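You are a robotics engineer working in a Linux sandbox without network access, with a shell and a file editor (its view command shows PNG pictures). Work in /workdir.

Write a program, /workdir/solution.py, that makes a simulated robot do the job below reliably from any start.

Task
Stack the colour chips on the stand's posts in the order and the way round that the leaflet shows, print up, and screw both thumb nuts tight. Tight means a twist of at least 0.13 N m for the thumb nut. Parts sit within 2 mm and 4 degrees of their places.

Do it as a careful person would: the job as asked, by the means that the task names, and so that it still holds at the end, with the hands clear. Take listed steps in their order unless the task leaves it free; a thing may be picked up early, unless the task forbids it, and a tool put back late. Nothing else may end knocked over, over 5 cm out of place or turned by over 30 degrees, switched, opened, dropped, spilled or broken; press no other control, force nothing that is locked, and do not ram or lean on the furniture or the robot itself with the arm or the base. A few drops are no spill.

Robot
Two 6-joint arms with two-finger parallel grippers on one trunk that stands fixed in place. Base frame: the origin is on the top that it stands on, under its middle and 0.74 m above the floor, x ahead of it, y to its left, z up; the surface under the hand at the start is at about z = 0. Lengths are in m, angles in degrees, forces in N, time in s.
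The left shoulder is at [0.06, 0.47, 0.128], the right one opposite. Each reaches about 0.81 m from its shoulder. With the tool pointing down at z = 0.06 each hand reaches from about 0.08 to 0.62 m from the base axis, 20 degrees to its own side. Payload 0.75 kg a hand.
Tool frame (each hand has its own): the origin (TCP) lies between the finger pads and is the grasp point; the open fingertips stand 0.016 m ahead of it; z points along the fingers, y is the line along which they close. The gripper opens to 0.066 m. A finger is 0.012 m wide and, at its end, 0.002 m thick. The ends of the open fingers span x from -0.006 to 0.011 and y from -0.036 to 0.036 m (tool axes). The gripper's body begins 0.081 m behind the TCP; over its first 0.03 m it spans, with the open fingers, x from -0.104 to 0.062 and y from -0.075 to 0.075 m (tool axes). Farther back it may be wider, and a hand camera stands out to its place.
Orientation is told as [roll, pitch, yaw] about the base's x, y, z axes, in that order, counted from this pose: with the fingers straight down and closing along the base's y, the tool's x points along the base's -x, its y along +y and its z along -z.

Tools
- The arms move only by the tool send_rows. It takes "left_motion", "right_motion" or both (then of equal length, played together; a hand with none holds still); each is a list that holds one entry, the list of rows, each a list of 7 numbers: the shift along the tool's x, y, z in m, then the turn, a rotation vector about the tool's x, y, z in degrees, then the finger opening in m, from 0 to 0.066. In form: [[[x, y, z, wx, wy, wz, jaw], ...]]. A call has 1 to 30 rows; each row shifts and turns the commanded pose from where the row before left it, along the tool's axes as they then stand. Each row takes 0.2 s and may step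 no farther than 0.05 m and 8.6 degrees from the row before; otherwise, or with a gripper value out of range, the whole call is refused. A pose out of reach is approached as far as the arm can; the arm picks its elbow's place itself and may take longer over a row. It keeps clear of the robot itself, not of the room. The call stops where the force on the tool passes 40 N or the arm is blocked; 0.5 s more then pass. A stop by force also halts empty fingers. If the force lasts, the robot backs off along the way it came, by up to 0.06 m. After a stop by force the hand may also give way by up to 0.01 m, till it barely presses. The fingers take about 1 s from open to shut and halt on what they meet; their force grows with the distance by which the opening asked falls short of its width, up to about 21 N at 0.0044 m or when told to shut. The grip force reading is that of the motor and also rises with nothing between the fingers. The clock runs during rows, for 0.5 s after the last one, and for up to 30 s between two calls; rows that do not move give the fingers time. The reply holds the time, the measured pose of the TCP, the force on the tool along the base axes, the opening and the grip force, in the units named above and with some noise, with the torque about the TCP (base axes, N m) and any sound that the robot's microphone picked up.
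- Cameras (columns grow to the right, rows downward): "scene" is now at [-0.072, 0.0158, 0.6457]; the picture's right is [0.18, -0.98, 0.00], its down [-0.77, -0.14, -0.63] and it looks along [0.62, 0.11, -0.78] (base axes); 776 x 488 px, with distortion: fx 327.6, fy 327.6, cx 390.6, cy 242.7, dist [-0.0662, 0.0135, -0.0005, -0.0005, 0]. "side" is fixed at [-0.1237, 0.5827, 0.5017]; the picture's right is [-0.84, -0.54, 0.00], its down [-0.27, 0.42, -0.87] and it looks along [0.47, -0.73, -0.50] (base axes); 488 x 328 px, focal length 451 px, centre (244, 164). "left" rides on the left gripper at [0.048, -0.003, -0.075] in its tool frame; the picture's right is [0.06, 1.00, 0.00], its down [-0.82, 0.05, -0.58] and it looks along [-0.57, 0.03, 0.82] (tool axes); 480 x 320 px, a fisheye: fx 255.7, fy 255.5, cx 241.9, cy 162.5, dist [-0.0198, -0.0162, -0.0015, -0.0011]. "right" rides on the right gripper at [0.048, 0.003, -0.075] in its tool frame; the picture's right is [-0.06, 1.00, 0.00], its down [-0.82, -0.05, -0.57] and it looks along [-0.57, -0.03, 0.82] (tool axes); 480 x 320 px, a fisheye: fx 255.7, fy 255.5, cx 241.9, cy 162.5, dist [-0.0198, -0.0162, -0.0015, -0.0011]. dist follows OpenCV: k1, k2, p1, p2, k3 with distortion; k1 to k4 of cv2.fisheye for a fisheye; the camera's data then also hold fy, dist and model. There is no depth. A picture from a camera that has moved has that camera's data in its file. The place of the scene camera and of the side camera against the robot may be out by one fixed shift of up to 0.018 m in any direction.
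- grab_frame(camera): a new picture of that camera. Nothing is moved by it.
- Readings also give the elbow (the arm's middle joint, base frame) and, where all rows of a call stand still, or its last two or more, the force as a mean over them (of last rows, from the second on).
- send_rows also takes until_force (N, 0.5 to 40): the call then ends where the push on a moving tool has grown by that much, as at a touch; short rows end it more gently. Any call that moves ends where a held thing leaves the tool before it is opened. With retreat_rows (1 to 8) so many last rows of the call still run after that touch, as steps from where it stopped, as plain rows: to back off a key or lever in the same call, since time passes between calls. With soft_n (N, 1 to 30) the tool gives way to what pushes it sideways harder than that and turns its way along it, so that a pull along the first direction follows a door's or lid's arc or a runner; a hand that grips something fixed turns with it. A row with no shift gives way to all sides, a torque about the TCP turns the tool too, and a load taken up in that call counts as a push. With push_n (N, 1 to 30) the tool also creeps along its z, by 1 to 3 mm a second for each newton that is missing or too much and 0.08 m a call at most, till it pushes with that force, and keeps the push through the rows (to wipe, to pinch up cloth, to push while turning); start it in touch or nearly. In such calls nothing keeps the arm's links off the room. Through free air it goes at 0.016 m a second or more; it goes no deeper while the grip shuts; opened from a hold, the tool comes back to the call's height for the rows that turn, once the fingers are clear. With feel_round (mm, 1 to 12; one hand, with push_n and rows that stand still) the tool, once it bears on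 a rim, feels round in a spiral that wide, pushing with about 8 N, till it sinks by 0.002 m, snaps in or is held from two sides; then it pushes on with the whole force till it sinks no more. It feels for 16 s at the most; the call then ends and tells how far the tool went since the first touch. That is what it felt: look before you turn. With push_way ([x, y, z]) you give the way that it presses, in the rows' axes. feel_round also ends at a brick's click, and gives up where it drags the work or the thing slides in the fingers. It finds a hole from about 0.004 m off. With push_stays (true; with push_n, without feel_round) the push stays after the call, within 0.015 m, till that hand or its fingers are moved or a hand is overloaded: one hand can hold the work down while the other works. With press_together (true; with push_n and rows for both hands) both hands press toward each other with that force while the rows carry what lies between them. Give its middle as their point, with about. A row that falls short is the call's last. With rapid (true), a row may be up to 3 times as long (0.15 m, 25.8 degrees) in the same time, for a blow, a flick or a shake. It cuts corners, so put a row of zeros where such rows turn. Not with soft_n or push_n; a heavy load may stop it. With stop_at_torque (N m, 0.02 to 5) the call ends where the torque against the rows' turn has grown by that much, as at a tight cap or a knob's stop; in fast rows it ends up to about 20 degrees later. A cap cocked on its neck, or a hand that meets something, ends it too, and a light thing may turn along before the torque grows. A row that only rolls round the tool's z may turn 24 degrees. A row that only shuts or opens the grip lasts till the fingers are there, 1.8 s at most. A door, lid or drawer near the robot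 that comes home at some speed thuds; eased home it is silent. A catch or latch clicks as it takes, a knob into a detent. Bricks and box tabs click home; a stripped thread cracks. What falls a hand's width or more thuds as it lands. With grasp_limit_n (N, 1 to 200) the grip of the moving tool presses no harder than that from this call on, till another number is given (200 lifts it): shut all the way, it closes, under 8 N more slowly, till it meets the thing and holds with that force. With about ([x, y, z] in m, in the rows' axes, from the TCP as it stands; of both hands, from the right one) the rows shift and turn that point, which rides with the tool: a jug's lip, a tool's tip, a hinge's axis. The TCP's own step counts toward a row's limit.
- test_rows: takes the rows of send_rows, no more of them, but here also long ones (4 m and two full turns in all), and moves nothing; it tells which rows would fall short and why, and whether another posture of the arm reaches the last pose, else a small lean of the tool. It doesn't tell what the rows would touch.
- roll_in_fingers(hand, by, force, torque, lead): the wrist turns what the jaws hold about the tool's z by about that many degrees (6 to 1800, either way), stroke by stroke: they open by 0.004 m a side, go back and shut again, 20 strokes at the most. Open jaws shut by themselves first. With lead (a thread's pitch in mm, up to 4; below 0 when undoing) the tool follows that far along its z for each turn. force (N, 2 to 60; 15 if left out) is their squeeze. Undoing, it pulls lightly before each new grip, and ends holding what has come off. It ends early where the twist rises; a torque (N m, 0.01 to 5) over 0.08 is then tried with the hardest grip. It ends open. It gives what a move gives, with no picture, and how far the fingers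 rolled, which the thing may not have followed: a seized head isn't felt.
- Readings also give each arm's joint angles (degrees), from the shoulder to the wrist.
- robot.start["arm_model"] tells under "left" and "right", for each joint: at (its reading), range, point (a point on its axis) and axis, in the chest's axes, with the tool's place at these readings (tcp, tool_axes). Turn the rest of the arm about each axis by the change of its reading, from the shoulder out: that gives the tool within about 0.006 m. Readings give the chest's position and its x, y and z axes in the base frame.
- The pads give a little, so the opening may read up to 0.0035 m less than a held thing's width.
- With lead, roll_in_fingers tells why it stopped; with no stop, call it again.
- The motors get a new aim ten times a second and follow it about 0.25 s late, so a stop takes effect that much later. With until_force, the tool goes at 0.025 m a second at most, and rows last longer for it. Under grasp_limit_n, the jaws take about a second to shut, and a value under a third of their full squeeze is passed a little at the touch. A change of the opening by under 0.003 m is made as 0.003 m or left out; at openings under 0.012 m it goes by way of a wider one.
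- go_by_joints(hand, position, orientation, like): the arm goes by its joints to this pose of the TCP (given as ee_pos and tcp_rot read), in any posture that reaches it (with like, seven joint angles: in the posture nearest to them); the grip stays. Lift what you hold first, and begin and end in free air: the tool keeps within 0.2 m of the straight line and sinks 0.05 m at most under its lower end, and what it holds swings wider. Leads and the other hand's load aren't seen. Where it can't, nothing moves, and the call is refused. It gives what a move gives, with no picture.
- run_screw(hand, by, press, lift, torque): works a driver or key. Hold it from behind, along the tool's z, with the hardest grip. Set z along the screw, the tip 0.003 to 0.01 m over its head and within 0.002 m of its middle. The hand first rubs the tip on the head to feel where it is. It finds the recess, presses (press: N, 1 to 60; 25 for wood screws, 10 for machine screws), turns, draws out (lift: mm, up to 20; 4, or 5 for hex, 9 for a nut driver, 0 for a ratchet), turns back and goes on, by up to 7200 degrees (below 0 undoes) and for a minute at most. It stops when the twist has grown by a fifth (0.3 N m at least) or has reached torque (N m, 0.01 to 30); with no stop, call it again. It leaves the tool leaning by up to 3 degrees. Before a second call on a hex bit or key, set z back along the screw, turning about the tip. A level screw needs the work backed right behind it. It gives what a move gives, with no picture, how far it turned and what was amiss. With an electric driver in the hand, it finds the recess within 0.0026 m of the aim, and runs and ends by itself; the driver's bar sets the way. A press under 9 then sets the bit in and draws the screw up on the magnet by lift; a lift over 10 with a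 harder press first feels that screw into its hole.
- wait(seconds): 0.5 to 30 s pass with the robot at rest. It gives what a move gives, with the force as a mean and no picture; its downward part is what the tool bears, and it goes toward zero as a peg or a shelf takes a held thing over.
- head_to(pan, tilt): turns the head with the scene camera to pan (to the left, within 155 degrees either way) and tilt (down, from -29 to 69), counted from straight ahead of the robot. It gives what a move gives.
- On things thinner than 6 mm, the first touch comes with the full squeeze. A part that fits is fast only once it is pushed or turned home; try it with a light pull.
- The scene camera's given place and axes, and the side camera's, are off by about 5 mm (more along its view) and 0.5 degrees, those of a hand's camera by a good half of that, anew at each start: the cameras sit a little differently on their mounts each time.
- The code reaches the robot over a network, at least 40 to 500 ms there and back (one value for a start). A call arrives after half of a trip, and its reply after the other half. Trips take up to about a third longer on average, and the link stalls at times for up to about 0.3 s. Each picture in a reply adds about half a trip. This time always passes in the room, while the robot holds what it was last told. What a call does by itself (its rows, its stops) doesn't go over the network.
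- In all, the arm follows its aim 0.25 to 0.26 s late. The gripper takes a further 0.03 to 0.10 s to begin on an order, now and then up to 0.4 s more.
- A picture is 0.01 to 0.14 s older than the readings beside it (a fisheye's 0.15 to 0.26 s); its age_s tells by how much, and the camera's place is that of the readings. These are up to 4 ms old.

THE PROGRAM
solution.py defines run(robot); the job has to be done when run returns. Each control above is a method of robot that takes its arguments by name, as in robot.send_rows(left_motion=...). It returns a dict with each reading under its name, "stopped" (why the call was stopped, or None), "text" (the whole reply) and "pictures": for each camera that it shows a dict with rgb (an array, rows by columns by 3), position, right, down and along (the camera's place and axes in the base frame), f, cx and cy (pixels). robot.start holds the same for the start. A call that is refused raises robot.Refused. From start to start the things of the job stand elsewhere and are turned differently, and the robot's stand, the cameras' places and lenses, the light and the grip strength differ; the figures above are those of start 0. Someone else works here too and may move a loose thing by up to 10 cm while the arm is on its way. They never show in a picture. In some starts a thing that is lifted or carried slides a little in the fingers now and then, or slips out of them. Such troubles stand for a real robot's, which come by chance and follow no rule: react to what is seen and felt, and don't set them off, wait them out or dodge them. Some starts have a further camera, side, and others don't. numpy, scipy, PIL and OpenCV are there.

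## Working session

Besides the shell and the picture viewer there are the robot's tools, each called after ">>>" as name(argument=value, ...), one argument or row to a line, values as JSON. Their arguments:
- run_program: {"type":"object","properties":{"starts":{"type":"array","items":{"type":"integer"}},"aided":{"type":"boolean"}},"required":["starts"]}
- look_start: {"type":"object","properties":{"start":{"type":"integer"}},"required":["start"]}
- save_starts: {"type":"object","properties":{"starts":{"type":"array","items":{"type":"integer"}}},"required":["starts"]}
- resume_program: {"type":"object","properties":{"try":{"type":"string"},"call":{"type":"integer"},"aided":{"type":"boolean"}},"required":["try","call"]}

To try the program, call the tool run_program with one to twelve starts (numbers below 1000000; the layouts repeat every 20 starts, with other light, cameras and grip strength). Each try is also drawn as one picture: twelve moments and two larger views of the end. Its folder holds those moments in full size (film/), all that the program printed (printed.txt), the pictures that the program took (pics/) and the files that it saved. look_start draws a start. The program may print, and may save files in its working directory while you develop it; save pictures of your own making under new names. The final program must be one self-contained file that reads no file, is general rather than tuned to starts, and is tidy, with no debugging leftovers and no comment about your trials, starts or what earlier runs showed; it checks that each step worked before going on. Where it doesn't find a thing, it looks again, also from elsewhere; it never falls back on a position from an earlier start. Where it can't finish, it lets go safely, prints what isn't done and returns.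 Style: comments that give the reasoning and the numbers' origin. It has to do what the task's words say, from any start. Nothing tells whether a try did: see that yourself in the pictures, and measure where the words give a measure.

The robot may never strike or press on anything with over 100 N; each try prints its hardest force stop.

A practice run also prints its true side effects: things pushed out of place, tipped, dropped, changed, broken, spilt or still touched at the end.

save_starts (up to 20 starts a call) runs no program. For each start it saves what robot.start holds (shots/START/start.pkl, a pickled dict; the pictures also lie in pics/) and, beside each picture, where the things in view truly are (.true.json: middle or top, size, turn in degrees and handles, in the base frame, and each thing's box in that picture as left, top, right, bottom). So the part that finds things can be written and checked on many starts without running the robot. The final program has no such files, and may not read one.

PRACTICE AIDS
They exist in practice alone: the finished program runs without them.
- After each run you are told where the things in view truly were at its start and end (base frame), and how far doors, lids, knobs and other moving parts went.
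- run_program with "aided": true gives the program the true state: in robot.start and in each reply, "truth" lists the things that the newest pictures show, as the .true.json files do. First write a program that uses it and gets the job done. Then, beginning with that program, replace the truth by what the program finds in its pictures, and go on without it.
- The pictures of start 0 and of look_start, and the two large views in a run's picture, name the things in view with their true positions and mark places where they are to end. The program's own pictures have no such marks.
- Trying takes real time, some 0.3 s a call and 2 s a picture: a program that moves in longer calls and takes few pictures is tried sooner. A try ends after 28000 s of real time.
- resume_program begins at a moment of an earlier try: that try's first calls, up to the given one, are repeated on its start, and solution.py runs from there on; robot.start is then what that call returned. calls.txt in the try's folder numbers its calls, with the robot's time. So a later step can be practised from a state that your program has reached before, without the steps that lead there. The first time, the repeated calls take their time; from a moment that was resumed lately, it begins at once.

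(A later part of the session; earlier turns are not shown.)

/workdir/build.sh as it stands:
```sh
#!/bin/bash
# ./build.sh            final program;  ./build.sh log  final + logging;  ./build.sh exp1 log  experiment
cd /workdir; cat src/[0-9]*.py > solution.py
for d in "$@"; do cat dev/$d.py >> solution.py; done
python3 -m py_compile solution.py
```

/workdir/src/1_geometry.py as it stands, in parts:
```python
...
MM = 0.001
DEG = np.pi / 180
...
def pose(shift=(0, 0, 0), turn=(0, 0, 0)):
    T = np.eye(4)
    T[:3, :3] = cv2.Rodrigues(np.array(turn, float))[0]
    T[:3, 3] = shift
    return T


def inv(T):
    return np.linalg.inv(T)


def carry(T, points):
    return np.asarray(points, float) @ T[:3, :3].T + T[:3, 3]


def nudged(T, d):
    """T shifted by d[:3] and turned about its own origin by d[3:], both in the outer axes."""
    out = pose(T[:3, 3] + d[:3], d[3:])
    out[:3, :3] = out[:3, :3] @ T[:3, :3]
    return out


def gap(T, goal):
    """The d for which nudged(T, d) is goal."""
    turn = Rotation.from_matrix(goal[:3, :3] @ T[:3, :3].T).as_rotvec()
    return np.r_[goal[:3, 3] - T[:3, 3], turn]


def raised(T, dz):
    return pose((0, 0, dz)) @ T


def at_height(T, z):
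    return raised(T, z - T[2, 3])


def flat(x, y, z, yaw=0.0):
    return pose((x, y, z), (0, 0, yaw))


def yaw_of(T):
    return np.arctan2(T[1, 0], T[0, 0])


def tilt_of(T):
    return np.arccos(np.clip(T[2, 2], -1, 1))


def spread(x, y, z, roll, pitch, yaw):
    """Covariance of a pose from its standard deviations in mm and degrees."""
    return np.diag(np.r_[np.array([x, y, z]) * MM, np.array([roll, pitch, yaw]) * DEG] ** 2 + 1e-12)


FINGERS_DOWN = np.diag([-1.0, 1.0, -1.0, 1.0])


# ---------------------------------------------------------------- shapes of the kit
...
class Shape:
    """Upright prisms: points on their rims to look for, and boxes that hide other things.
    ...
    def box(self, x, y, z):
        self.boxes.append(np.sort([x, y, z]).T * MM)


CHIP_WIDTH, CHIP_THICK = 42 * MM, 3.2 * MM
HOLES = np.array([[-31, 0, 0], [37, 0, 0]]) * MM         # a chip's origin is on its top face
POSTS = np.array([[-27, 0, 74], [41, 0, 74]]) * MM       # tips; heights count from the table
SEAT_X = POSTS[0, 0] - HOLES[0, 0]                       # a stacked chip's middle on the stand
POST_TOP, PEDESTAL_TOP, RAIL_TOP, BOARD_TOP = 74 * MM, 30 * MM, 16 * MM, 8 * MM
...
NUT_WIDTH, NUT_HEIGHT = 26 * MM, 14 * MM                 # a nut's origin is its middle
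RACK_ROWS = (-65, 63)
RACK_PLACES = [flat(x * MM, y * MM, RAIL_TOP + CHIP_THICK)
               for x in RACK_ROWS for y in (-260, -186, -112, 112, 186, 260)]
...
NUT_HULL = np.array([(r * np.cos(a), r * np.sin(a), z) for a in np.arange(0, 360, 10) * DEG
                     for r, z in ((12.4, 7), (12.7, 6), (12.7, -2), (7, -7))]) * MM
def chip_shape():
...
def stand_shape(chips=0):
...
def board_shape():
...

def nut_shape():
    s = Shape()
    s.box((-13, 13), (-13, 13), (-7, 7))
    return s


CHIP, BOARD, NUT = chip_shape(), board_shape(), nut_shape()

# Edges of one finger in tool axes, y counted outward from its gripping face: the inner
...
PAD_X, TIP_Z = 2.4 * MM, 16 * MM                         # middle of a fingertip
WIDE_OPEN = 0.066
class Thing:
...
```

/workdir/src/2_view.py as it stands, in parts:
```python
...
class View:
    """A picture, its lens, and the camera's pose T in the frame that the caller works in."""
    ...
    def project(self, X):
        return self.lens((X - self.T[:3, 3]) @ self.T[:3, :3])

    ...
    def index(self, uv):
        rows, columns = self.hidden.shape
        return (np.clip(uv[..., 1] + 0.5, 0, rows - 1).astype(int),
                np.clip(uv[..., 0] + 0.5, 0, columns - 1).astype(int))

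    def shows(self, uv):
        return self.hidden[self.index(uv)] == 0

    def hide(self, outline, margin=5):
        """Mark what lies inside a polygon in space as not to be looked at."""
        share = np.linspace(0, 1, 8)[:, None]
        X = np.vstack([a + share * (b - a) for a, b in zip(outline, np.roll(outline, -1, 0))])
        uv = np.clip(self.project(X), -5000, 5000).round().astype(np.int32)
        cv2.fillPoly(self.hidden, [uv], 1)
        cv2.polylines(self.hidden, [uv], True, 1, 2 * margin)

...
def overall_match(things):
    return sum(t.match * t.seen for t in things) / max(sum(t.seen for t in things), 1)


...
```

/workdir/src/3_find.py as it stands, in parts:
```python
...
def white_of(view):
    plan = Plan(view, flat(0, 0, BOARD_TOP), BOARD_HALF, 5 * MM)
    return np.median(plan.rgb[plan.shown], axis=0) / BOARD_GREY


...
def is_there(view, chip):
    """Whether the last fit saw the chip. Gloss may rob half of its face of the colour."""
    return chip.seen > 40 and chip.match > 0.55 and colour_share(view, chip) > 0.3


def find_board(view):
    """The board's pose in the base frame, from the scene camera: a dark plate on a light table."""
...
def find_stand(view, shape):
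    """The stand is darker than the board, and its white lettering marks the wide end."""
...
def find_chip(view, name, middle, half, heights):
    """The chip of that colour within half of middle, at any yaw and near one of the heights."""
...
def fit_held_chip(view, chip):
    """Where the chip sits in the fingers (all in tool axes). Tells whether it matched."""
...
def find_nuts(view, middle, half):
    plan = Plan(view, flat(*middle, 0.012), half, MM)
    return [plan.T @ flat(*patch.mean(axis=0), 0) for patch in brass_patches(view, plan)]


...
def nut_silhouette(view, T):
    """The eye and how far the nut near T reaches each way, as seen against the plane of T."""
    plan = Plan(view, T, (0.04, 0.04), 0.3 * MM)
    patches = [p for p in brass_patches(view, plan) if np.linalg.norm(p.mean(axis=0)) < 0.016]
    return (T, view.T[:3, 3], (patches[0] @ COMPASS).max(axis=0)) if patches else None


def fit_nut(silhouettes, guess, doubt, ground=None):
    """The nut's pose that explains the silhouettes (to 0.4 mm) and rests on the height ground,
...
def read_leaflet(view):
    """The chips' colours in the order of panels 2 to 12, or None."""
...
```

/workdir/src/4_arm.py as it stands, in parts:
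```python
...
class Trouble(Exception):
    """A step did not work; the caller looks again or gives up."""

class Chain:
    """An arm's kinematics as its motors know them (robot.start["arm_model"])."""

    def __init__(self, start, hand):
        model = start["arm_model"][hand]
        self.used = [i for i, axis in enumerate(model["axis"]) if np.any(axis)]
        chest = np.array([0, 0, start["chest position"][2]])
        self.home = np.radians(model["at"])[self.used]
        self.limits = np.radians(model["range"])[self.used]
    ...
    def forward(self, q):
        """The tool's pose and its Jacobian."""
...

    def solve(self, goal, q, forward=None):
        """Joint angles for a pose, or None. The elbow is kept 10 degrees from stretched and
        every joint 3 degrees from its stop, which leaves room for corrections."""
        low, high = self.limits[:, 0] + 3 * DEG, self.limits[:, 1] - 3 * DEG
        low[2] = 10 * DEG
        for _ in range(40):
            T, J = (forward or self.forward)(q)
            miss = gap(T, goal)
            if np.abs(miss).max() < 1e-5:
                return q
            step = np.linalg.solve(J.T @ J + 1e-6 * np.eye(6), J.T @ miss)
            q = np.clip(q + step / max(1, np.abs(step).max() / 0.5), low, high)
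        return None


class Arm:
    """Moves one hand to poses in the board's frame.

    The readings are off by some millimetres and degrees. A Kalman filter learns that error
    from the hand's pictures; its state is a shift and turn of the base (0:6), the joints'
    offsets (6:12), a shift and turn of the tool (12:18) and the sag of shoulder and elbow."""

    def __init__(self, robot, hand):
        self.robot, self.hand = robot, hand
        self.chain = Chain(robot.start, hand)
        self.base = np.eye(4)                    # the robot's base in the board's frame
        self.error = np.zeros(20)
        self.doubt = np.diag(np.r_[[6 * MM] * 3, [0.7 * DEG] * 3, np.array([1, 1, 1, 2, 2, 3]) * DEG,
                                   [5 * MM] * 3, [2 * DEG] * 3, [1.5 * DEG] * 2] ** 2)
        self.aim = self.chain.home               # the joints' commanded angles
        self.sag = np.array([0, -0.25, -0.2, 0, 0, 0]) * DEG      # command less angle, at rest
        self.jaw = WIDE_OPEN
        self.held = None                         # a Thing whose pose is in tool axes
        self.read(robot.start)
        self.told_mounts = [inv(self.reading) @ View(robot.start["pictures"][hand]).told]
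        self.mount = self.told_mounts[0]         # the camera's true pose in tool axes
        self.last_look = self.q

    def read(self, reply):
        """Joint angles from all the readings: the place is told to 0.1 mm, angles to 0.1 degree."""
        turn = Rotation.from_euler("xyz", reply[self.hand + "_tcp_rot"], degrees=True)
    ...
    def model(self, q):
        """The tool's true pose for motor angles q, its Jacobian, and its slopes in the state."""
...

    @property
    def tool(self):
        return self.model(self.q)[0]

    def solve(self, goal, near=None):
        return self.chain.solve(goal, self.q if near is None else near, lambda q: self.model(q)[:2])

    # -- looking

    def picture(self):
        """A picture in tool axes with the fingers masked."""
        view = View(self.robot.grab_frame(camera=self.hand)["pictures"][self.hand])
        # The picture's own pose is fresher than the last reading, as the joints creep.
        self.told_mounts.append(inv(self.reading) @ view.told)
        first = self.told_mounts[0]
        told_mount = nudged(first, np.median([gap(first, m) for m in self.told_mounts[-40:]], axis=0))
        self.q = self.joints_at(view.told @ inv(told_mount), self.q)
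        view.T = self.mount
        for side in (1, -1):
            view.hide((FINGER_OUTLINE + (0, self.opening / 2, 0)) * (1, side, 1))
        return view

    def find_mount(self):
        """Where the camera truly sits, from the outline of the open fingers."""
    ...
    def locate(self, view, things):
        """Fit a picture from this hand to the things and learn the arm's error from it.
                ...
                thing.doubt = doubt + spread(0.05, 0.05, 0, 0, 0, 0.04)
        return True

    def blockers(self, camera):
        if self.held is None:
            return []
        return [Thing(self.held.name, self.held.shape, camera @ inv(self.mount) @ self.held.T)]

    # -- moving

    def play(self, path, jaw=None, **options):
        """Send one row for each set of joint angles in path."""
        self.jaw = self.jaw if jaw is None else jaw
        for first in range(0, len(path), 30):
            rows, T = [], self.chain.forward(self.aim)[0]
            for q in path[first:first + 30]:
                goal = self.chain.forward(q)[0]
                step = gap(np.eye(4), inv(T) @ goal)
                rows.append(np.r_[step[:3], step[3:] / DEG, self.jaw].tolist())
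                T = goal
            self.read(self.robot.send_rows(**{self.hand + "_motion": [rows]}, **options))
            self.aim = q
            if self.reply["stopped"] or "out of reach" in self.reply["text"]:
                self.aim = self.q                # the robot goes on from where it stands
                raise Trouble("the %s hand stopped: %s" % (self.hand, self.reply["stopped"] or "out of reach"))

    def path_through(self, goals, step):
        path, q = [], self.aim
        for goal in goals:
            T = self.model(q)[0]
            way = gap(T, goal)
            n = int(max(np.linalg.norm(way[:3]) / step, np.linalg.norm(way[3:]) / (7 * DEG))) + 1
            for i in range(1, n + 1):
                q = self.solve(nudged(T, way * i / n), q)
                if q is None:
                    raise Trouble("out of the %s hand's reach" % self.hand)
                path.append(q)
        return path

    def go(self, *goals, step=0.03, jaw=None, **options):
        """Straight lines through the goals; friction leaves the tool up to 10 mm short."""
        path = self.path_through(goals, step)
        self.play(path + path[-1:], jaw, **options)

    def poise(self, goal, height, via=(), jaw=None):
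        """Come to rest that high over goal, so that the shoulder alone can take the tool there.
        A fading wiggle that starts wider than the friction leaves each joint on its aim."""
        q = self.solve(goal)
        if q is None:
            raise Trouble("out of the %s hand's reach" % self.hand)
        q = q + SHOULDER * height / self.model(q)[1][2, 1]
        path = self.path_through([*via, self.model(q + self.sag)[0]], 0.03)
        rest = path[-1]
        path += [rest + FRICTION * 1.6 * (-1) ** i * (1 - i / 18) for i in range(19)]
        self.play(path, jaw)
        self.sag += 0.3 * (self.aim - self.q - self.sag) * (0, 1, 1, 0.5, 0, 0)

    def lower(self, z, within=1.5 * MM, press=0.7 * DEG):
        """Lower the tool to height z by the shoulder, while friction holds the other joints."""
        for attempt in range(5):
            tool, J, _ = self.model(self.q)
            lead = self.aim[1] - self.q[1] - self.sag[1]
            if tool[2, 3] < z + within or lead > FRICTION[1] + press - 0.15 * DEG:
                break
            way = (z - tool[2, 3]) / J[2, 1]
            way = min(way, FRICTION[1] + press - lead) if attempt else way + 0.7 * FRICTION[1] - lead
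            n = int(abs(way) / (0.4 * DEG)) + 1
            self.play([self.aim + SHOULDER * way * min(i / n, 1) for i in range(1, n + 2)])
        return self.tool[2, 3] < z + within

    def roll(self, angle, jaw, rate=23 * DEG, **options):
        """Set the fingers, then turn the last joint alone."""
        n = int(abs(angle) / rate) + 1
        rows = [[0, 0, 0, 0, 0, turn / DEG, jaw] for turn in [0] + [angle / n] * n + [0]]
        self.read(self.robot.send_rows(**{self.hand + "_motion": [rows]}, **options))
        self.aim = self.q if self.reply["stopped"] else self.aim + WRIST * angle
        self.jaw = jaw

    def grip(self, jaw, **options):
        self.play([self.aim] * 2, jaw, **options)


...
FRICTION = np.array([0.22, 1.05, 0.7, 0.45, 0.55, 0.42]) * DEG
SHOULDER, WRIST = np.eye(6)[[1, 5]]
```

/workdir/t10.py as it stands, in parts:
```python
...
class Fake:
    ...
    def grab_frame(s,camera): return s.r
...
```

```bash
cd /workdir && python3 - <<'E'
import re
s=open('src/4_arm.py').read()
a=s.index("    def solve(self, goal, q, forward=None):"); b=s.index("class Arm:")
s=s[:a].rstrip()+"\n\n\n"+s[b:]
s=s.replace("[[6 * MM] * 3, [0.7 * DEG] * 3","[[10 * MM] * 3, [0.7 * DEG] * 3")
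s=s.replace("""        self.last_look = self.q

    def read(""","""        self.last_look = self.q
        self.white = None                        # as this hand's camera sees it

    def read(""")
a=s.index("    def solve(self, goal, near=None):"); b=s.index("    # -- looking")
s=s[:a]+'''    def solve(self, goal, q=None):
        """Joint angles for a pose, near q or else with the elbow up, or None."""
        if q is None:
            T = inv(self.base) @ goal @ FINGERS_DOWN
            x, y = (T[:3, 3] - self.chain.points[0])[:2]
            swing = np.arctan2(y, x)
            q = np.array([swing, 30 * DEG, 70 * DEG, 0, 80 * DEG, yaw_of(flat(0, 0, 0, swing - yaw_of(T)))])
        low, high = self.chain.limits[:, 0] + 3 * DEG, self.chain.limits[:, 1] - 3 * DEG
        low[2] = STRETCHED + 6 * DEG
        for _ in range(20):
            T, J, _ = self.model(q)
            miss = gap(T, goal)
            if np.abs(miss).max() < 1e-5:
                return q
            step = np.linalg.solve(J.T @ J + 1e-6 * np.eye(6), J.T @ miss)
            q = np.clip(q + step / max(1, np.abs(step).max() / 0.5), low, high)
        return None

    def reaches(self, goal):
        """Whether goal and the place over it leave the elbow and the wrist room for corrections."""
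        for T in (at_height(goal, TRAVEL_Z), goal):
            q = self.solve(T)
            if q is None or q[2] < STRETCHED + 25 * DEG or abs(q[5]) > ROLL_END:
                return False
        return True

'''+s[b:]
s=s.replace("""        view.T = self.mount
        for side in (1, -1):
            view.hide""","""        view.T, view.white = self.mount, self.white
        for side in (1, -1):
            view.hide""")
a=s.index("    # -- moving")
s=s[:a]+'''    # -- moving

    def send(self, rows, aim, **options):
        try:
            self.read(self.robot.send_rows(**{self.hand + "_motion": [np.array(rows).tolist()]}, **options))
        except self.robot.Refused as refusal:
            raise Trouble("a move was refused: %s" % refusal)
        self.aim, self.jaw = aim, rows[-1][6]
        if self.reply["stopped"] or "out of reach" in self.reply["text"]:
            self.aim = self.q                    # the robot goes on from where it stands
            raise Trouble("the %s hand: %s" % (self.hand, self.reply["stopped"] or "out of reach"))

    def play(self, path, jaws=None):
        """Aim the joints at each set of angles in path in turn, a row each where that is allowed."""
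        rows, aims = [], [self.aim]
        for q, jaw in zip(path, np.broadcast_to(self.jaw if jaws is None else jaws, len(path))):
            n = steps_for(gap(self.chain.forward(aims[-1])[0], self.chain.forward(q)[0]), 0.048, 8.2 * DEG)
            for aim in np.linspace(aims[-1], q, n + 1)[1:]:
                step = gap(np.eye(4), inv(self.chain.forward(aims[-1])[0]) @ self.chain.forward(aim)[0])
                rows.append(np.r_[step[:3], step[3:] / DEG, jaw].round(7))
                aims.append(aim)
        for first in range(0, len(rows), 30):
            self.send(rows[first:first + 30], aims[min(first + 30, len(rows))])

    def path_through(self, goals, step):
        """Joint angles along straight lines. The last joint is turned apart from the others,
        since the short way round may lead through its stop."""
        path = [self.q]
        for goal in goals:
            start, end = path[-1], self.solve(goal)
            if end is None:
                raise Trouble("out of the %s hand's reach" % self.hand)
            q = start * (1 - WRIST)
            T = self.model(q)[0]
            way = gap(T, self.model(end * (1 - WRIST))[0])
            n = max(steps_for(way, step, 7 * DEG), int(abs(end[5] - start[5]) / (7 * DEG)))
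            for share in np.arange(1, n + 1) / n:
                q = self.solve(nudged(T, way * share), q)
                if q is None:
                    raise Trouble("the way is out of the %s hand's reach" % self.hand)
                path.append(q * (1 - WRIST) + (start + (end - start) * share) * WRIST)
        return np.array(path)

    def go(self, *goals, step=0.03, jaw=None):
        """Move through the goals, with each joint's aim ahead of it by most of its friction."""
        path = self.path_through(goals, step)
        aims = path[1:] + self.sag + 0.7 * FRICTION * np.tanh(np.diff(path, axis=0) / (0.05 * DEG))
        self.play([*aims, aims[-1]], jaw)

    def poise(self, goal, height, jaw=None):
        """Come to rest that high over goal, so that the shoulder alone can take the tool there.
        A fading wiggle that starts wider than the friction leaves each joint on its aim."""
        q = self.solve(goal)
        if q is None:
            raise Trouble("out of the %s hand's reach" % self.hand)
        over = self.model(q + SHOULDER * height / self.model(q)[1][2, 1])[0]
        path = self.path_through([over], 0.02)[1:] + self.sag
        self.play([*path, *(path[-1] + WIGGLE * (-1) ** i * (1 - i / 18) for i in range(19))], jaw)
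        self.sag += 0.3 * (self.aim - self.q - self.sag)

    def miss(self, goal, points):
        """By how much the points (tool axes) will miss their places when the shoulder lowers them."""
        tool, J, _ = self.model(self.q)
        landing = self.model(self.q + SHOULDER * (goal[2, 3] - tool[2, 3]) / J[2, 1])[0]
        return np.linalg.norm((carry(landing, points) - carry(goal, points))[:, :2], axis=1).max()

    def lower(self, z, within=1.5 * MM, press=0.7 * DEG):
        """Lower the tool to height z by the shoulder, while friction holds the other joints.
        The aim gets no more than press beyond the friction. Tells whether the tool got there."""
        for attempt in range(5):
            tool, J, _ = self.model(self.q)
            lead = self.aim[1] - self.q[1] - self.sag[1]
            if tool[2, 3] < z + within or lead > FRICTION[1] + press - 0.15 * DEG:
                break
            way = (z - tool[2, 3]) / J[2, 1]
            way = min(way, FRICTION[1] + press - lead) if attempt else way + 0.7 * FRICTION[1] - lead
            n = int(abs(way) / (0.4 * DEG)) + 1
            self.play([self.aim + SHOULDER * way * min(i / n, 1) for i in range(1, n + 2)])
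        return self.tool[2, 3] < z + within

    def rise(self):
        """Straight up to the height for travel, the first centimetres slowly."""
        if self.tool[2, 3] < TRAVEL_Z - 0.01:
            self.go(at_height(self.tool, TRAVEL_Z), step=0.012)

    def grip(self, jaw):
        """Stop pushing on anything, then set the fingers."""
        self.play([self.q + self.sag] * 3, [self.jaw, jaw, jaw])

    def roll(self, angle, jaw, rate=23 * DEG):
        """Set the fingers, then turn the last joint alone; a row may roll 24 degrees."""
        n = int(abs(angle) / rate) + 1
        self.send([[0, 0, 0, 0, 0, turn / DEG, jaw] for turn in [0] + [angle / n] * n + [0]],
                  self.aim + WRIST * angle)
'''
s=s.replace('''class Chain:''','''SHOULDER, WRIST = np.eye(6)[[1, 5]]
# How far each joint's aim can lead it before it breaks loose (from single-joint ramps).
FRICTION = np.array([0.22, 1.05, 0.7, 0.45, 0.55, 0.42]) * DEG
WIGGLE = FRICTION * (1.6, -1.6, -1.6, 2.6, 1.8, 1.8)       # the first swing is upward
STRETCHED = 11 * DEG         # the elbow's reading when the arm is straight
ROLL_END = 160 * DEG         # the last joint stops at 175 degrees either way
TRAVEL_Z = 0.115             # the fingertips then pass 25 mm over the posts


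def steps_for(way, shift, turn):
    return int(max(np.linalg.norm(way[:3]) / shift, np.linalg.norm(way[3:]) / turn)) + 1


class Chain:''')
open('src/4_arm.py','w').write(s)
E
cat > src/5_job.py <<'E'


# ---------------------------------------------------------------- grips

CHIP_JAW, NUT_JAW = 0.058, 0.040          # 7 to 8 mm of room a side
# Sections through a finger (z, x from, x to, thickness), and boxes round the camera, the
# gripper's body and the wrist (z, x from, x to, half width), in tool axes and mm.
FINGER_SECTIONS = [(16, -1, 7, 3), (8, -4, 10, 5), (-5, -8, 12, 9), (-25, -15, 16, 16), (-45, -21, 26, 32)]
BODY_SECTIONS = [(-62, 30, 70, 20), (-81, -104, 62, 75), (-140, -60, 60, 75), (-230, -40, 40, 40)]


def lift_needed(tool, width, jaw, things):
    """How much higher than tool the hand must stay to shut from jaw to width clear of the things."""
    points = [(x, side * y, z) for z, x0, x1, thick in FINGER_SECTIONS for x in np.linspace(x0, x1, 3)
              for y in np.arange(width / 2 / MM + 2, jaw / 2 / MM + thick + 1, 3) for side in (1, -1)]
    points += [(x, y, z) for z, x0, x1, half in BODY_SECTIONS for x in np.linspace(x0, x1, 9)
               for y in np.linspace(-half, half, 9)]
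    X = carry(tool, np.array(points) * MM)
    need = -X[:, 2].min()
    for thing in things:
        local = carry(inv(thing.T), X)
        for low, high in thing.shape.boxes:
            over = np.all((local > low - 2 * MM)[:, :2] & (local < high + 2 * MM)[:, :2], axis=1)
            need = np.max(high[2] - local[over, 2], initial=need)
    return need


def chip_grips(T, things):
    """Tool poses, in the chip's axes, that take it by its long edges, the best first. The tips go
    4 mm under it, which puts it in the middle of the 10 mm pads, or as deep as there is room."""
    for x in (0, -15 * MM, 12 * MM, -30 * MM):
        for yaw in (0, np.pi):
            for lean in (0, 12 * DEG, 20 * DEG):            # a lean brings the wrist nearer
                grip = (pose((x, 0, -7 * MM), (0, -lean, 0)) @ flat(0, 0, 0, yaw)
                        @ FINGERS_DOWN @ pose((-PAD_X, 0, -TIP_Z)))
                lift = lift_needed(T @ grip, CHIP_WIDTH, CHIP_JAW, things)
                if lift < 5 * MM:
                    yield raised(grip, max(lift, 0))


def nut_grip(lean=0.0):
    """The tips go 4.5 mm under the nut's middle, just past its head. The head's middle lies 1.5 mm
    toward the pads' middle from the wrist's axis: on the axis it would roll out under torque."""
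    return pose((0, 0, 2 * MM), (0, -lean, 0)) @ FINGERS_DOWN @ pose((-1.5 * MM, 0, 6.5 * MM - TIP_Z))


# ---------------------------------------------------------------- the job

HEAD_POSES = [(-10, 54), (-30, 62), (15, 60), (-10, 40), (-10, 69)]       # pan, tilt
PARKED = {"left": flat(0.25, 0.38, 0.25) @ FINGERS_DOWN, "right": flat(0.25, -0.42, 0.25) @ FINGERS_DOWN}


class Job:
    """All poses are in the board's frame: its middle, at the table's height."""

    def __init__(self, robot):
        self.robot = robot
        self.arms = [Arm(robot, "right"), Arm(robot, "left")]
        self.board = Thing("board", BOARD, np.eye(4))
        self.stand = Thing("stand", stand_shape(), None)
        self.pole = Thing("head's pole", POLE, None)
        self.chips = {name: Thing(name, CHIP, None) for name in CHIP_COLOURS}     # T is None while lost
        self.order = None
        self.stacked = []
        self.nuts = []                 # those that lie about
        self.seated = {}               # post's number: the nut on it
        self.turned = {}               # post's number: how far its nut has been turned
        self.tight = set()

    def others(self, *but):
        """The things whose places are known and that no hand holds."""
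        things = [self.board, self.stand, self.pole, *self.chips.values(), *self.nuts, *self.seated.values()]
        but = [*but, *self.stacked[:-1], *(arm.held for arm in self.arms)]
        return [thing for thing in things if thing.T is not None and thing not in but]

    # -- finding things

    def scene_views(self):
        for arm in self.arms:
            self.park(arm)
        for pan, tilt in HEAD_POSES:
            self.robot.head_to(pan=pan, tilt=tilt)
            view = View(self.robot.grab_frame(camera="scene")["pictures"]["scene"])
            board = find_board(view)
            if board is not None:
                if self.pole.T is None:
                    self.pole.T = self.arms[0].base = self.arms[1].base = inv(board)
                yield view

    def survey(self):
        """Find whatever is missing with the scene camera, turning the head until all is found."""
        def missing():
            lost = [thing.name for thing in (self.stand, *self.chips.values()) if thing.T is None]
            return lost + ["leaflet"] * (self.order is None)

        for view in self.scene_views() if missing() else ():
            self.order = self.order or read_leaflet(view)
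            for thing in (self.stand, *self.chips.values()):
                if thing.T is None:
                    found = (find_stand(view, thing.shape) if thing is self.stand else
                             find_chip(view, thing.name, (-0.05, 0), (0.25, 0.45), [RAIL_TOP + CHIP_THICK]))
                    if found:
                        thing.T, thing.doubt = found.T, spread(2, 2, 0, 0, 0, 2)
            if not missing():
                break
        if missing():
            raise Trouble("can't find: " + ", ".join(missing()))

    def calibrate(self, arm):
        """Learn an arm's errors from high over its half of the board, where they do no harm."""
        side = 1 if arm.hand == "left" else -1
        mounted = matched = False
        for x, y, z, yaw in ((-0.07, 0.18, 0.18, 0), (-0.05, 0.22, 0.14, -50), (-0.05, 0.15, 0.14, 40)):
            self.travel(arm, flat(x, y * side, z, yaw * side * DEG) @ FINGERS_DOWN, WIDE_OPEN)
            mounted = mounted or arm.find_mount()
            view = arm.picture()
            if arm.locate(view, self.others()):
                matched = True
                arm.white = white_of(view) if arm.white is None else arm.white
        if not matched:
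            raise Trouble("the %s hand's camera doesn't show the board" % arm.hand)

    def look(self, arm):
        view = arm.picture()
        if arm.held is not None and arm.held.shape is CHIP:
            fit_held_chip(view, arm.held)
        elif arm.held is not None:
            self.check_held_nut(arm, view)
        arm.locate(view, self.others())
        return view

    def check_held_nut(self, arm, view):
        silhouette = nut_silhouette(view, arm.held.T)
        if silhouette:
            arm.held.seen_at = fit_nut([silhouette], arm.held.T, spread(3, 3, 0, 0, 0, 0))

    def see(self, arm, thing):
        """Look, and make sure that the thing is still where it was: anyone may have moved it."""
        view = self.look(arm)
        if thing.shape is NUT:
            silhouette = nut_silhouette(view, thing.T)
            if not silhouette:
                raise Trouble("the nut is no longer where it was")
            thing.T = fit_nut([silhouette], thing.T, spread(3, 3, 0, 0, 0, 0))[1]
        elif not (is_there(view, thing) if thing.shape is CHIP else thing.match > 0.4):
            thing.T = None if thing is not self.board else thing.T
            raise Trouble("the %s is no longer where it was" % thing.name)

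    # -- moving about

    def park(self, arm):
        goal = arm.base @ PARKED[arm.hand]
        if np.linalg.norm(gap(arm.tool, goal)[:3]) > 0.04:
            arm.rise()
            arm.go(goal, step=0.04)

    def travel(self, arm, goal, jaw=None):
        """To the place over goal, with the other arm out of the way."""
        for other in self.arms:
            if other is not arm:
                self.park(other)
        arm.rise()
        arm.go(at_height(goal, max(goal[2, 3], TRAVEL_Z)), jaw=jaw)

    def home_in(self, arm, target, place, height, within):
        """Poise over a place (in the target's axes) for the held thing, or else for the tool, until
        the pictures show that the way down ends near enough. Returns the tool's goal."""
        def goal():
            return target.T @ place @ (np.eye(4) if arm.held is None else inv(arm.held.T))

        for attempt in range(8):
            arm.poise(goal(), height)
            self.see(arm, target)
            held = arm.held
            points = [(0, 0, TIP_Z)] if held is None else carry(held.T, HOLES if held.shape is CHIP else NUT_FOOT)
            if arm.miss(goal(), points) < within * (1 + 0.15 * attempt):
                return goal()
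        raise Trouble("the %s hand doesn't settle over the %s" % (arm.hand, target.name))

    def take(self, arm, thing, grip):
        chip = thing.shape is CHIP
        self.travel(arm, thing.T @ grip, CHIP_JAW if chip else NUT_JAW)
        goal = self.home_in(arm, thing, grip, 0.022, 2.5 * MM if chip else 1.2 * MM)
        arm.lower(goal[2, 3])
        arm.grip(0)
        # The pads give, so the opening reads up to 3.5 mm less than the width.
        if not -4.5 * MM < arm.opening - (CHIP_WIDTH if chip else NUT_WIDTH) < 1.5 * MM:
            arm.grip(CHIP_JAW if chip else NUT_JAW)
            raise Trouble("the fingers missed the %s" % thing.name)
        # The fingers centre and square what they shut on.
        thing.T = nudged(inv(grip), gap(inv(grip), inv(arm.tool) @ thing.T) * (1, 0, 1, 0, 1, 0))
        arm.held = thing
        if not chip:
            self.look(arm)
        arm.rise()

    def let_go(self, arm):
        thing, arm.held = arm.held, None
        thing.T = arm.tool @ thing.T
        arm.grip(CHIP_JAW if thing.shape is CHIP else NUT_JAW)
        arm.rise()

    def set_down(self, arm, place):
        thing = arm.held
        self.travel(arm, place @ inv(thing.T))
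        self.look(arm)
        goal = self.home_in(arm, self.board, place, 0.015, 3 * MM)
        arm.lower(goal[2, 3])
        self.let_go(arm)
        thing.T = flat(*thing.T[:2, 3], place[2, 3], yaw_of(thing.T))
        thing.doubt = spread(2, 2, 0, 0, 0, 2) if thing.shape is CHIP else None

    # -- chips

    def plan_carry(self, chip, start, goal, *ignored):
        """An arm and a grip that take the chip from start to goal, or None."""
        for grip in chip_grips(start, self.others(chip, *ignored)):
            for arm in self.arms:
                if arm.reaches(goal @ grip) and arm.reaches(start @ grip):
                    return arm, grip
        return None

    def study_chip(self, arm, chip, grip):
        """A close look, which also tells the height and tilt of a chip that is off its rails."""
        self.travel(arm, chip.T @ grip, CHIP_JAW)
        chip.doubt = spread(2, 2, 1, 1, 1, 2)
        view = self.look(arm)
        if not is_there(view, chip):
            found = find_chip(view, chip.name, chip.T[:2, 3], (0.16, 0.16), (0.005, 0.02, 0.035))
            chip.T = found.T if found and is_there(view, found) else None
            raise Trouble("the %s chip is no longer where it was" % chip.name)

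    def fetch_chip(self, chip, goal):
        """Get the chip into a hand that can take it to goal. Returns that arm."""
        if not self.plan_carry(chip, chip.T, goal):
            self.pass_on(chip, goal)
        plan = self.plan_carry(chip, chip.T, goal)
        if not plan:
            raise Trouble("no hand can take the %s chip" % chip.name)
        arm, grip = plan
        self.study_chip(arm, chip, grip)
        self.take(arm, chip, grip)
        return arm

    def lying_at(self, place, *but):
        near = [thing for thing in self.others(*but, *self.stacked) if thing.shape in (CHIP, NUT)]
        return [thing for thing in near if np.all(np.abs(gap(place, thing.T)[:2]) < (0.105, 0.06))]

    def pass_on(self, chip, goal):
        """Lay the chip on the rails where the other arm reaches it, making room there if need be."""
        def stops(thing):
            places = [place for place in RACK_PLACES if np.linalg.norm(gap(place, thing.T)[:2]) > 0.02
                      and self.plan_carry(thing, thing.T, place)
                      and self.plan_carry(thing, place, goal, *self.lying_at(place))]
            return sorted(places, key=lambda place: (len(self.lying_at(place, thing)), abs(place[1, 3])))

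        for place in stops(chip)[:1]:
            for other in self.lying_at(place, chip):
                free = [spare for spare in stops(other) if not self.lying_at(spare)] if other.shape is CHIP else []
                if not free:
                    raise Trouble("no room to pass the %s chip on" % chip.name)
                self.set_down(self.fetch_chip(other, free[0]), free[0])
            self.set_down(self.fetch_chip(chip, place), place)

    def stack(self, chip):
        entry = flat(SEAT_X, 0, POST_TOP + CHIP_THICK)
        arm = next((arm for arm in self.arms if arm.held is chip), None)
        arm = arm or self.fetch_chip(chip, self.stand.T @ entry)
        self.travel(arm, self.stand.T @ entry @ inv(chip.T))
        self.see(arm, self.stand)
        goal = self.home_in(arm, self.stand, entry, 0.01, 1.0 * MM)
        arm.lower(goal[2, 3] - 5 * MM)
        self.stand.doubt = NUDGED
        self.see(arm, self.stand)
        holes = carry(inv(self.stand.T) @ arm.tool @ chip.T, HOLES - (0, 0, CHIP_THICK)) - POSTS
        if holes[:, 2].max() > -2 * MM or np.abs(holes[:, :2]).max() > 2 * MM:
            raise Trouble("the %s chip didn't go over the posts" % chip.name)
        # Down the posts, till the fingertips are 3 mm over the stack.
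        top = PEDESTAL_TOP + len(self.stacked) * CHIP_THICK
        way = carry(arm.tool, (PAD_X, 0, TIP_Z))[2] - top - 3 * MM
        if way > 3 * MM:
            arm.go(raised(arm.tool, -way), step=4 * MM)
        self.let_go(arm)
        self.stand.doubt = NUDGED
        chip.T, chip.doubt = at_height(self.stand.T @ entry, top + CHIP_THICK), spread(2, 2, 2, 2, 2, 2)
        self.see(arm, chip)
        holes = carry(inv(self.stand.T) @ chip.T, HOLES) - POSTS * (1, 1, 0) - (0, 0, top + CHIP_THICK)
        if np.abs(holes).max() > 2 * MM:
            raise Trouble("the %s chip doesn't lie on the stack" % chip.name)
        self.stand.shape = stand_shape(len(self.stacked))
        self.stacked.append(chip)

    # -- nuts

    def search_nuts(self):
        for view in self.scene_views():
            for nut in self.seated.values():
                view.hide(carry(nut.T, NUT_HULL[::4]), 6)
            self.nuts = [Thing("nut", NUT, T) for T in find_nuts(view, (-0.08, 0), (0.28, 0.45))
                         if view.shows(view.project(T[:3, 3]))]
            if self.nuts:
                return
        raise Trouble("can't find a thumb nut")

    def has_room(self, arm, tool, nut):
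        return lift_needed(tool, NUT_WIDTH, NUT_JAW, self.others(nut)) < 0 and arm.reaches(tool)

    def study_nut(self, arm, nut):
        """The nut's pose, from its silhouettes in pictures from both sides and from the front."""
        x, y = nut.T[:2, 3]
        silhouettes = []
        for dx, dy, yaw in ((0.02, -0.09, 55), (0.02, 0.09, -55), (0, 0, 0)):
            tool = flat(x + dx, y + dy, TRAVEL_Z, yaw * DEG) @ FINGERS_DOWN
            if self.has_room(arm, tool, nut):
                self.travel(arm, tool, 0.014 if dy else WIDE_OPEN)
                silhouette = nut_silhouette(self.look(arm), nut.T)
                silhouettes += [silhouette] if silhouette else []
        if len(silhouettes) < 2:
            raise Trouble("the nut is no longer where it was")
        T = fit_nut(silhouettes, nut.T, spread(10, 10, 10, 0, 0, 0))[1]
        fits = [fit_nut(silhouettes, T, spread(5, 5, 10, 0, 0, 0), ground) for ground in (0, BOARD_TOP)]
        for yaw in np.arange(4) * np.pi / 2:
            tipped = flat(*T[:3, 3], yaw) @ pose(turn=(0, -35 * DEG, 0))
            fits.append(fit_nut(silhouettes, tipped, spread(5, 5, 10, 5, 5, 20), 0))
        nut.fits = fits
        nut.T = min(fits, key=lambda item: item[0])[1]

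    def fetch_nut(self, arm):
        self.search_nuts()
        nut = self.nuts[0]
        self.study_nut(arm, nut)
        if tilt_of(nut.T) > 15 * DEG:
            self.stand_up(arm, nut)
            self.study_nut(arm, nut)
        for yaw in sorted(range(-150, 181, 30), key=abs):
            nut.T = flat(*nut.T[:3, 3], yaw * DEG)
            if self.has_room(arm, nut.T @ nut_grip(), nut):
                return self.take(arm, nut, nut_grip())
        raise Trouble("no room for the fingers round the nut")

    def stand_up(self, arm, nut):
        """Take a tipped nut with the hand leaning half its way, and set it down leaning the other."""
        tilt, axis = tilt_of(nut.T), nut.T[:3, 2]
        yaw = np.arctan2(-axis[1], -axis[0])
        nut.T = flat(*nut.T[:3, 3], yaw) @ pose(turn=(0, -tilt, 0))
        self.take(arm, nut, nut_grip(tilt / 2))
        self.set_down(arm, flat(-0.112, 0, BOARD_TOP + NUT_HEIGHT / 2 + MM))

    def seat_nut(self, arm, number):
        """Set the held nut on a post. Its bore lets it sink 3 mm before the thread begins."""
        entry = flat(*POSTS[number]) @ pose(-NUT_FOOT[0])
        self.travel(arm, self.stand.T @ entry @ inv(arm.held.T))
        self.see(arm, self.stand)
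        goal = self.home_in(arm, self.stand, entry, 0.012, 0.8 * MM)
        arm.lower(goal[2, 3] - 5 * MM)
        self.stand.doubt = NUDGED
        self.see(arm, self.stand)
        foot = carry(inv(self.stand.T) @ arm.tool @ arm.held.T, NUT_FOOT[0]) - POSTS[number]
        if foot[2] > -1.5 * MM:
            raise Trouble("the nut didn't go over the post")
        self.seated[number], self.turned[number] = arm.held, 0
        self.nuts.remove(arm.held)
        arm.held.T, arm.held = arm.tool @ arm.held.T, None

    def regrip_nut(self, arm, number):
        """Open, turn the wrist back and make sure that the fingers stand round the post."""
        arm.grip(NUT_JAW)
        arm.roll(-ROLL_END + 10 * DEG - arm.aim[5], NUT_JAW)
        self.stand.doubt = NUDGED
        self.see(arm, self.stand)
        yaw = yaw_of(inv(self.stand.T) @ arm.tool @ FINGERS_DOWN)
        grip = flat(*POSTS[number, :2], 0.075, yaw) @ nut_grip()
        off = gap(arm.tool, self.stand.T @ grip)
        if np.linalg.norm(off[:2]) > 1.5 * MM or abs(off[2]) > 2.5 * MM:
            arm.lower(self.home_in(arm, self.stand, grip, 0.012, 1.2 * MM)[2, 3])
            arm.grip(NUT_JAW)

    def screw(self, arm, number):
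        while self.turned[number] < 5.6 * 2 * np.pi:
            angle = min(ROLL_END - arm.aim[5], 5.61 * 2 * np.pi - self.turned[number])
            arm.roll(angle, 0)
            if arm.opening < 0.018:
                del self.seated[number]
                raise Trouble("the nut is not on its post")
            self.turned[number] += angle
            self.regrip_nut(arm, number)
        firm = 0
        while self.turned[number] < 8 * 2 * np.pi:
            lead = arm.aim[5] - arm.q[5] if arm.jaw == 0 else 0
            if lead > 2 * DEG or firm > 7:
                break
            if arm.aim[5] > ROLL_END - 15 * DEG:
                self.regrip_nut(arm, number)
            angle = 3 * DEG if lead > 1.1 * DEG else 12 * DEG
            firm += lead > 1.1 * DEG
            arm.roll(angle, 0, 6 * DEG)
            self.turned[number] += angle
        else:
            raise Trouble("the nut doesn't come tight")
        arm.grip(NUT_JAW)
        arm.rise()
        self.tight.add(number)

    def fasten(self, number):
        goal = self.stand.T @ flat(*POSTS[number]) @ nut_grip()
        arm = next((arm for arm in self.arms if arm.reaches(goal)), self.arms[0])
        if number in self.seated:
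            self.travel(arm, goal, NUT_JAW)
            self.regrip_nut(arm, number)
        else:
            if arm.held is None:
                self.fetch_nut(arm)
            self.seat_nut(arm, number)
        self.screw(arm, number)

    # -- the whole

    def persist(self, step, *arguments):
        for _ in range(5):
            try:
                self.survey()
                return step(*arguments)
            except Trouble as trouble:
                print("Trying again:", trouble)
                self.recover()
        raise Trouble("gave up")

    def recover(self):
        for arm in self.arms:
            if arm.held is not None and arm.opening < 0.015:
                arm.held.T, arm.held = None, None
            if arm.held is None and arm.jaw == 0:
                arm.grip(NUT_JAW)
            arm.rise()

    def do(self):
        for arm in self.arms:
            self.persist(self.calibrate, arm)
        for name in self.order:
            self.persist(self.stack, self.chips[name])
        for number in range(len(POSTS)):
            self.persist(self.fasten, number)
        for arm in self.arms:
            self.park(arm)


def run(robot):
    Job(robot).do()
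E
python3 - <<'E'
s=open('/workdir/src/1_geometry.py').read()
s=s.replace('''def nut_shape():
    s = Shape()
    s.box((-13, 13), (-13, 13), (-7, 7))
    return s


CHIP, BOARD, NUT = chip_shape(), board_shape(), nut_shape()
''','''def block_shape(half, z):
    s = Shape()
    s.box((-half, half), (-half, half), z)
    return s


CHIP, BOARD = chip_shape(), board_shape()
NUT, POLE = block_shape(13, (-7, 7)), block_shape(30, (0, 700))
''')
s=s.replace('''RACK_ROWS =''','''NUT_FOOT = np.array([[0, 0, -NUT_HEIGHT / 2]])
RACK_ROWS =''')
s=s.replace('''FINGERS_DOWN = np.diag([-1.0, 1.0, -1.0, 1.0])
''','''FINGERS_DOWN = np.diag([-1.0, 1.0, -1.0, 1.0])
NUDGED = spread(2, 2, 0, 0, 0, 2)        # the doubt about a loose thing that has been touched
''')
open('/workdir/src/1_geometry.py','w').write(s)
E
```

```text
(no output)
```

```bash
cd /workdir && df -h . | tail -1 && du -sh runs && cat > dev/log.py <<'E'

import pickle, time, traceback, copy
class Logged:
    def __init__(s, robot):
        s._r = robot; s.start = robot.start; s.Refused = robot.Refused; s.calls = []; s.t = 0
    def __getattr__(s, name):
        def call(**kw):
            try: r = getattr(s._r, name)(**kw)
            except s.Refused as e:
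                s.calls.append((name, kw, 'REFUSED ' + str(e))); raise
            s.calls.append((name, kw, r)); s.t = r.get('time_s', s.t)
            for k in r:
                if 'sound' in k or 'heard' in k: _p('SOUND', r[k])
            return r
        return call
    def save(s, extra=None):
        def slim(r):
            if not isinstance(r, dict): return r
            r = dict(r); r['pictures'] = {c: dict(p, rgb=cv2.imencode('.png', p['rgb'])[1]) for c, p in r.get('pictures', {}).items()}
            return r
        pickle.dump(dict(start=slim(s.start), calls=[(n, k, slim(r)) for n, k, r in s.calls], extra=extra), open('log.pkl', 'wb'))
_R = None; _looks = {}
def _p(*a): print('%4d %5.0f' % (len(_R.calls), _R.t), *a)
def _f(T): return None if T is None else np.r_[T[:3,3]/MM, Rotation.from_matrix(T[:3,:3]).as_rotvec(degrees=True)].round(1)
def _wrap(cls, name, after=None, before=None):
    f = getattr(cls, name, None)
    if f is None: return
    def g(*a, **k):
        c = before(*a, **k) if before else None
        r = f(*a, **k)
        if after: after(r, c, *a, **k)
        return r
    setattr(cls, name, g)
def _locate(r, T0, arm, view, things):
    st = [t for t in things if t.name == 'stand']; h = arm.held
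    _looks[len(_R.calls)] = dict(T=view.T, mount=arm.mount, white=view.white, opening=arm.opening, things=[(t.name, t.T, t.match) for t in things], held=h and (h.name, h.T))
    _p('    look', arm.hand[0], r, '%.2f' % overall_match(things), 'd', (gap(T0, arm.tool)[:3] / MM).round(1), 'tool', _f(arm.tool @ FINGERS_DOWN),
       *(('stand', _f(st[0].T)[[0, 1, 5]], '%.2f' % st[0].match) if st and st[0].seen else ()),
       *(('held', _f(FINGERS_DOWN @ h.T), '%.2f' % h.match) if h else ()),
       *((round(h.seen_at[0], 1), _f(FINGERS_DOWN @ h.seen_at[1])[:3]) if hasattr(h, 'seen_at') else ()))
_wrap(Arm, 'locate', _locate, lambda arm, *a: arm.tool)
_wrap(Arm, 'miss', lambda r, c, arm, *a: _p('    miss %.1f' % (r / MM), 'res', (arm.aim - arm.q - arm.sag) / DEG, 'sag', arm.sag / DEG))
_wrap(Arm, 'lower', lambda r, c, arm, z, *a, **k: _p('    lower', r, '%.1f' % ((arm.tool[2, 3] - z) / MM), 'F', arm.reply[arm.hand + '_ft_force']))
_wrap(Arm, 'grip', lambda r, c, arm, j: _p('    grip', j, arm.opening, 'tool', _f(arm.tool @ FINGERS_DOWN)))
_wrap(Arm, 'roll', lambda r, c, arm, a, j, *x: _p('    roll %.0f' % (a / DEG), j, arm.opening, 'lead %.2f' % ((arm.aim - arm.q)[5] / DEG), 'Mz', arm.reply[arm.hand + '_moment'][2], 'tool', _f(arm.tool @ FINGERS_DOWN)[:3]))
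_wrap(Arm, 'find_mount', lambda r, c, arm: _p('  mount', r, gap(arm.told_mounts[0], arm.mount)[:3] / MM))
_wrap(Job, 'study_nut', lambda r, c, job, arm, nut: _p('  nut', _f(nut.T), [(round(m, 1), _f(T)[2], round(tilt_of(T) / DEG)) for m, T in getattr(nut, 'fits', [])]))
for _n in 'calibrate stack pass_on take set_down let_go fasten search_nuts stand_up seat_nut screw recover scene_views'.split() + globals().get('_MORE', []):
    _wrap(Job, _n, before=lambda job, *a, _n=_n, **k: _p(_n.upper(), *[getattr(x, 'name', getattr(x, 'hand', None)) or (_f(x) if np.ndim(x) == 2 else x) for x in a]))
_run = run
def run(robot):
    global _R
    np.set_printoptions(precision=2, suppress=True, linewidth=200, legacy='1.25' if np.__version__ >= '2' else False)
    _R = Logged(robot); t = time.process_time()
    try: _run(_R)
    except Exception: traceback.print_exc(file=__import__('sys').stdout)
    if not hasattr(robot, 'until'): _R.save(_looks)
    _p('END cpu %.0f' % (time.process_time() - t)); print('\n' * 3000)
E
cat > dev/nuts.py <<'E'

Job.stack = lambda self, chip: None
_search = Job.search_nuts
def _sn(self):
    _search(self); self.nuts = [n for n in self.nuts if n.T[0, 3] < -0.115] or self.nuts
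Job.search_nuts = _sn
E
./build.sh log
```

```text
/dev/vda        252G  2.0G   80G   3% /
294M	runs
```

>>> run_program(
  starts=[15],
)

```text
start 15: the program ran to its end; ended at 88 s after 41 calls; force stops 0; side effects: none; picture: runs/009_start15/film.png
truly, at the start (base frame, m): black chip middle [0.408, 0.031, 0.018], turned -90.0 degrees; brown chip middle [0.28, -0.267, 0.018], turned -90.0 degrees; red chip middle [0.408, -0.415, 0.018], turned -90.0 degrees; orange chip middle [0.28, -0.043, 0.018], turned -90.0 degrees; yellow chip middle [0.28, -0.415, 0.018], turned -90.0 degrees; green chip middle [0.408, 0.105, 0.018], turned -90.0 degrees; teal chip middle [0.28, 0.031, 0.018], turned -90.0 degrees; blue chip middle [0.408, -0.267, 0.018], turned -90.0 degrees; purple chip middle [0.28, -0.341, 0.018], turned -90.0 degrees; pink chip middle [0.28, 0.105, 0.018], turned -90.0 degrees; cover chip middle [0.408, -0.043, 0.018], turned -90.0 degrees; thumb nut middle [0.123, -0.156, 0.007], turned 179.0 degrees; thumb nut middle [0.195, -0.249, 0.01], turned 17.0 degrees; chip stand middle [0.332, -0.155, 0.041], turned -90.0 degrees; kit board middle [0.345, -0.155, 0.008], turned -90.0 degrees; colour chip leaflet middle [0.619, -0.074, 0.133], turned -89.0 degrees
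truly, at the end (base frame, m): black chip middle [0.335, -0.156, 0.032], turned -90.0 degrees; brown chip middle [0.28, -0.267, 0.018], turned -90.0 degrees; red chip middle [0.408, -0.415, 0.018], turned -90.0 degrees; orange chip middle [0.28, -0.043, 0.018], turned -90.0 degrees; yellow chip middle [0.28, -0.415, 0.018], turned -90.0 degrees; green chip middle [0.408, 0.105, 0.018], turned -90.0 degrees; teal chip middle [0.28, 0.031, 0.018], turned -90.0 degrees; blue chip middle [0.408, -0.267, 0.018], turned -90.0 degrees; purple chip middle [0.28, -0.341, 0.018], turned -90.0 degrees; pink chip middle [0.28, 0.105, 0.018], turned -90.0 degrees; cover chip middle [0.408, -0.043, 0.018], turned -90.0 degrees; thumb nut middle [0.123, -0.156, 0.007], turned 179.0 degrees; thumb nut middle [0.195, -0.249, 0.01], turned 17.0 degrees; teal t-shirt middle [0.447, 0.368, 0.044], its own corners (two of the hem, then the upper outer ends) [[0.353, 0.359, 0.004], [0.457, 0.387, 0.002], [0.366, 0.239, 0.012], [0.378, 0.427, 0.001]], the middle of its top edge [0.557, 0.335, 0.004], 12% lying open; chip stand middle [0.332, -0.155, 0.041], turned -90.0 degrees; kit board middle [0.345, -0.155, 0.008], turned -90.0 degrees
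```

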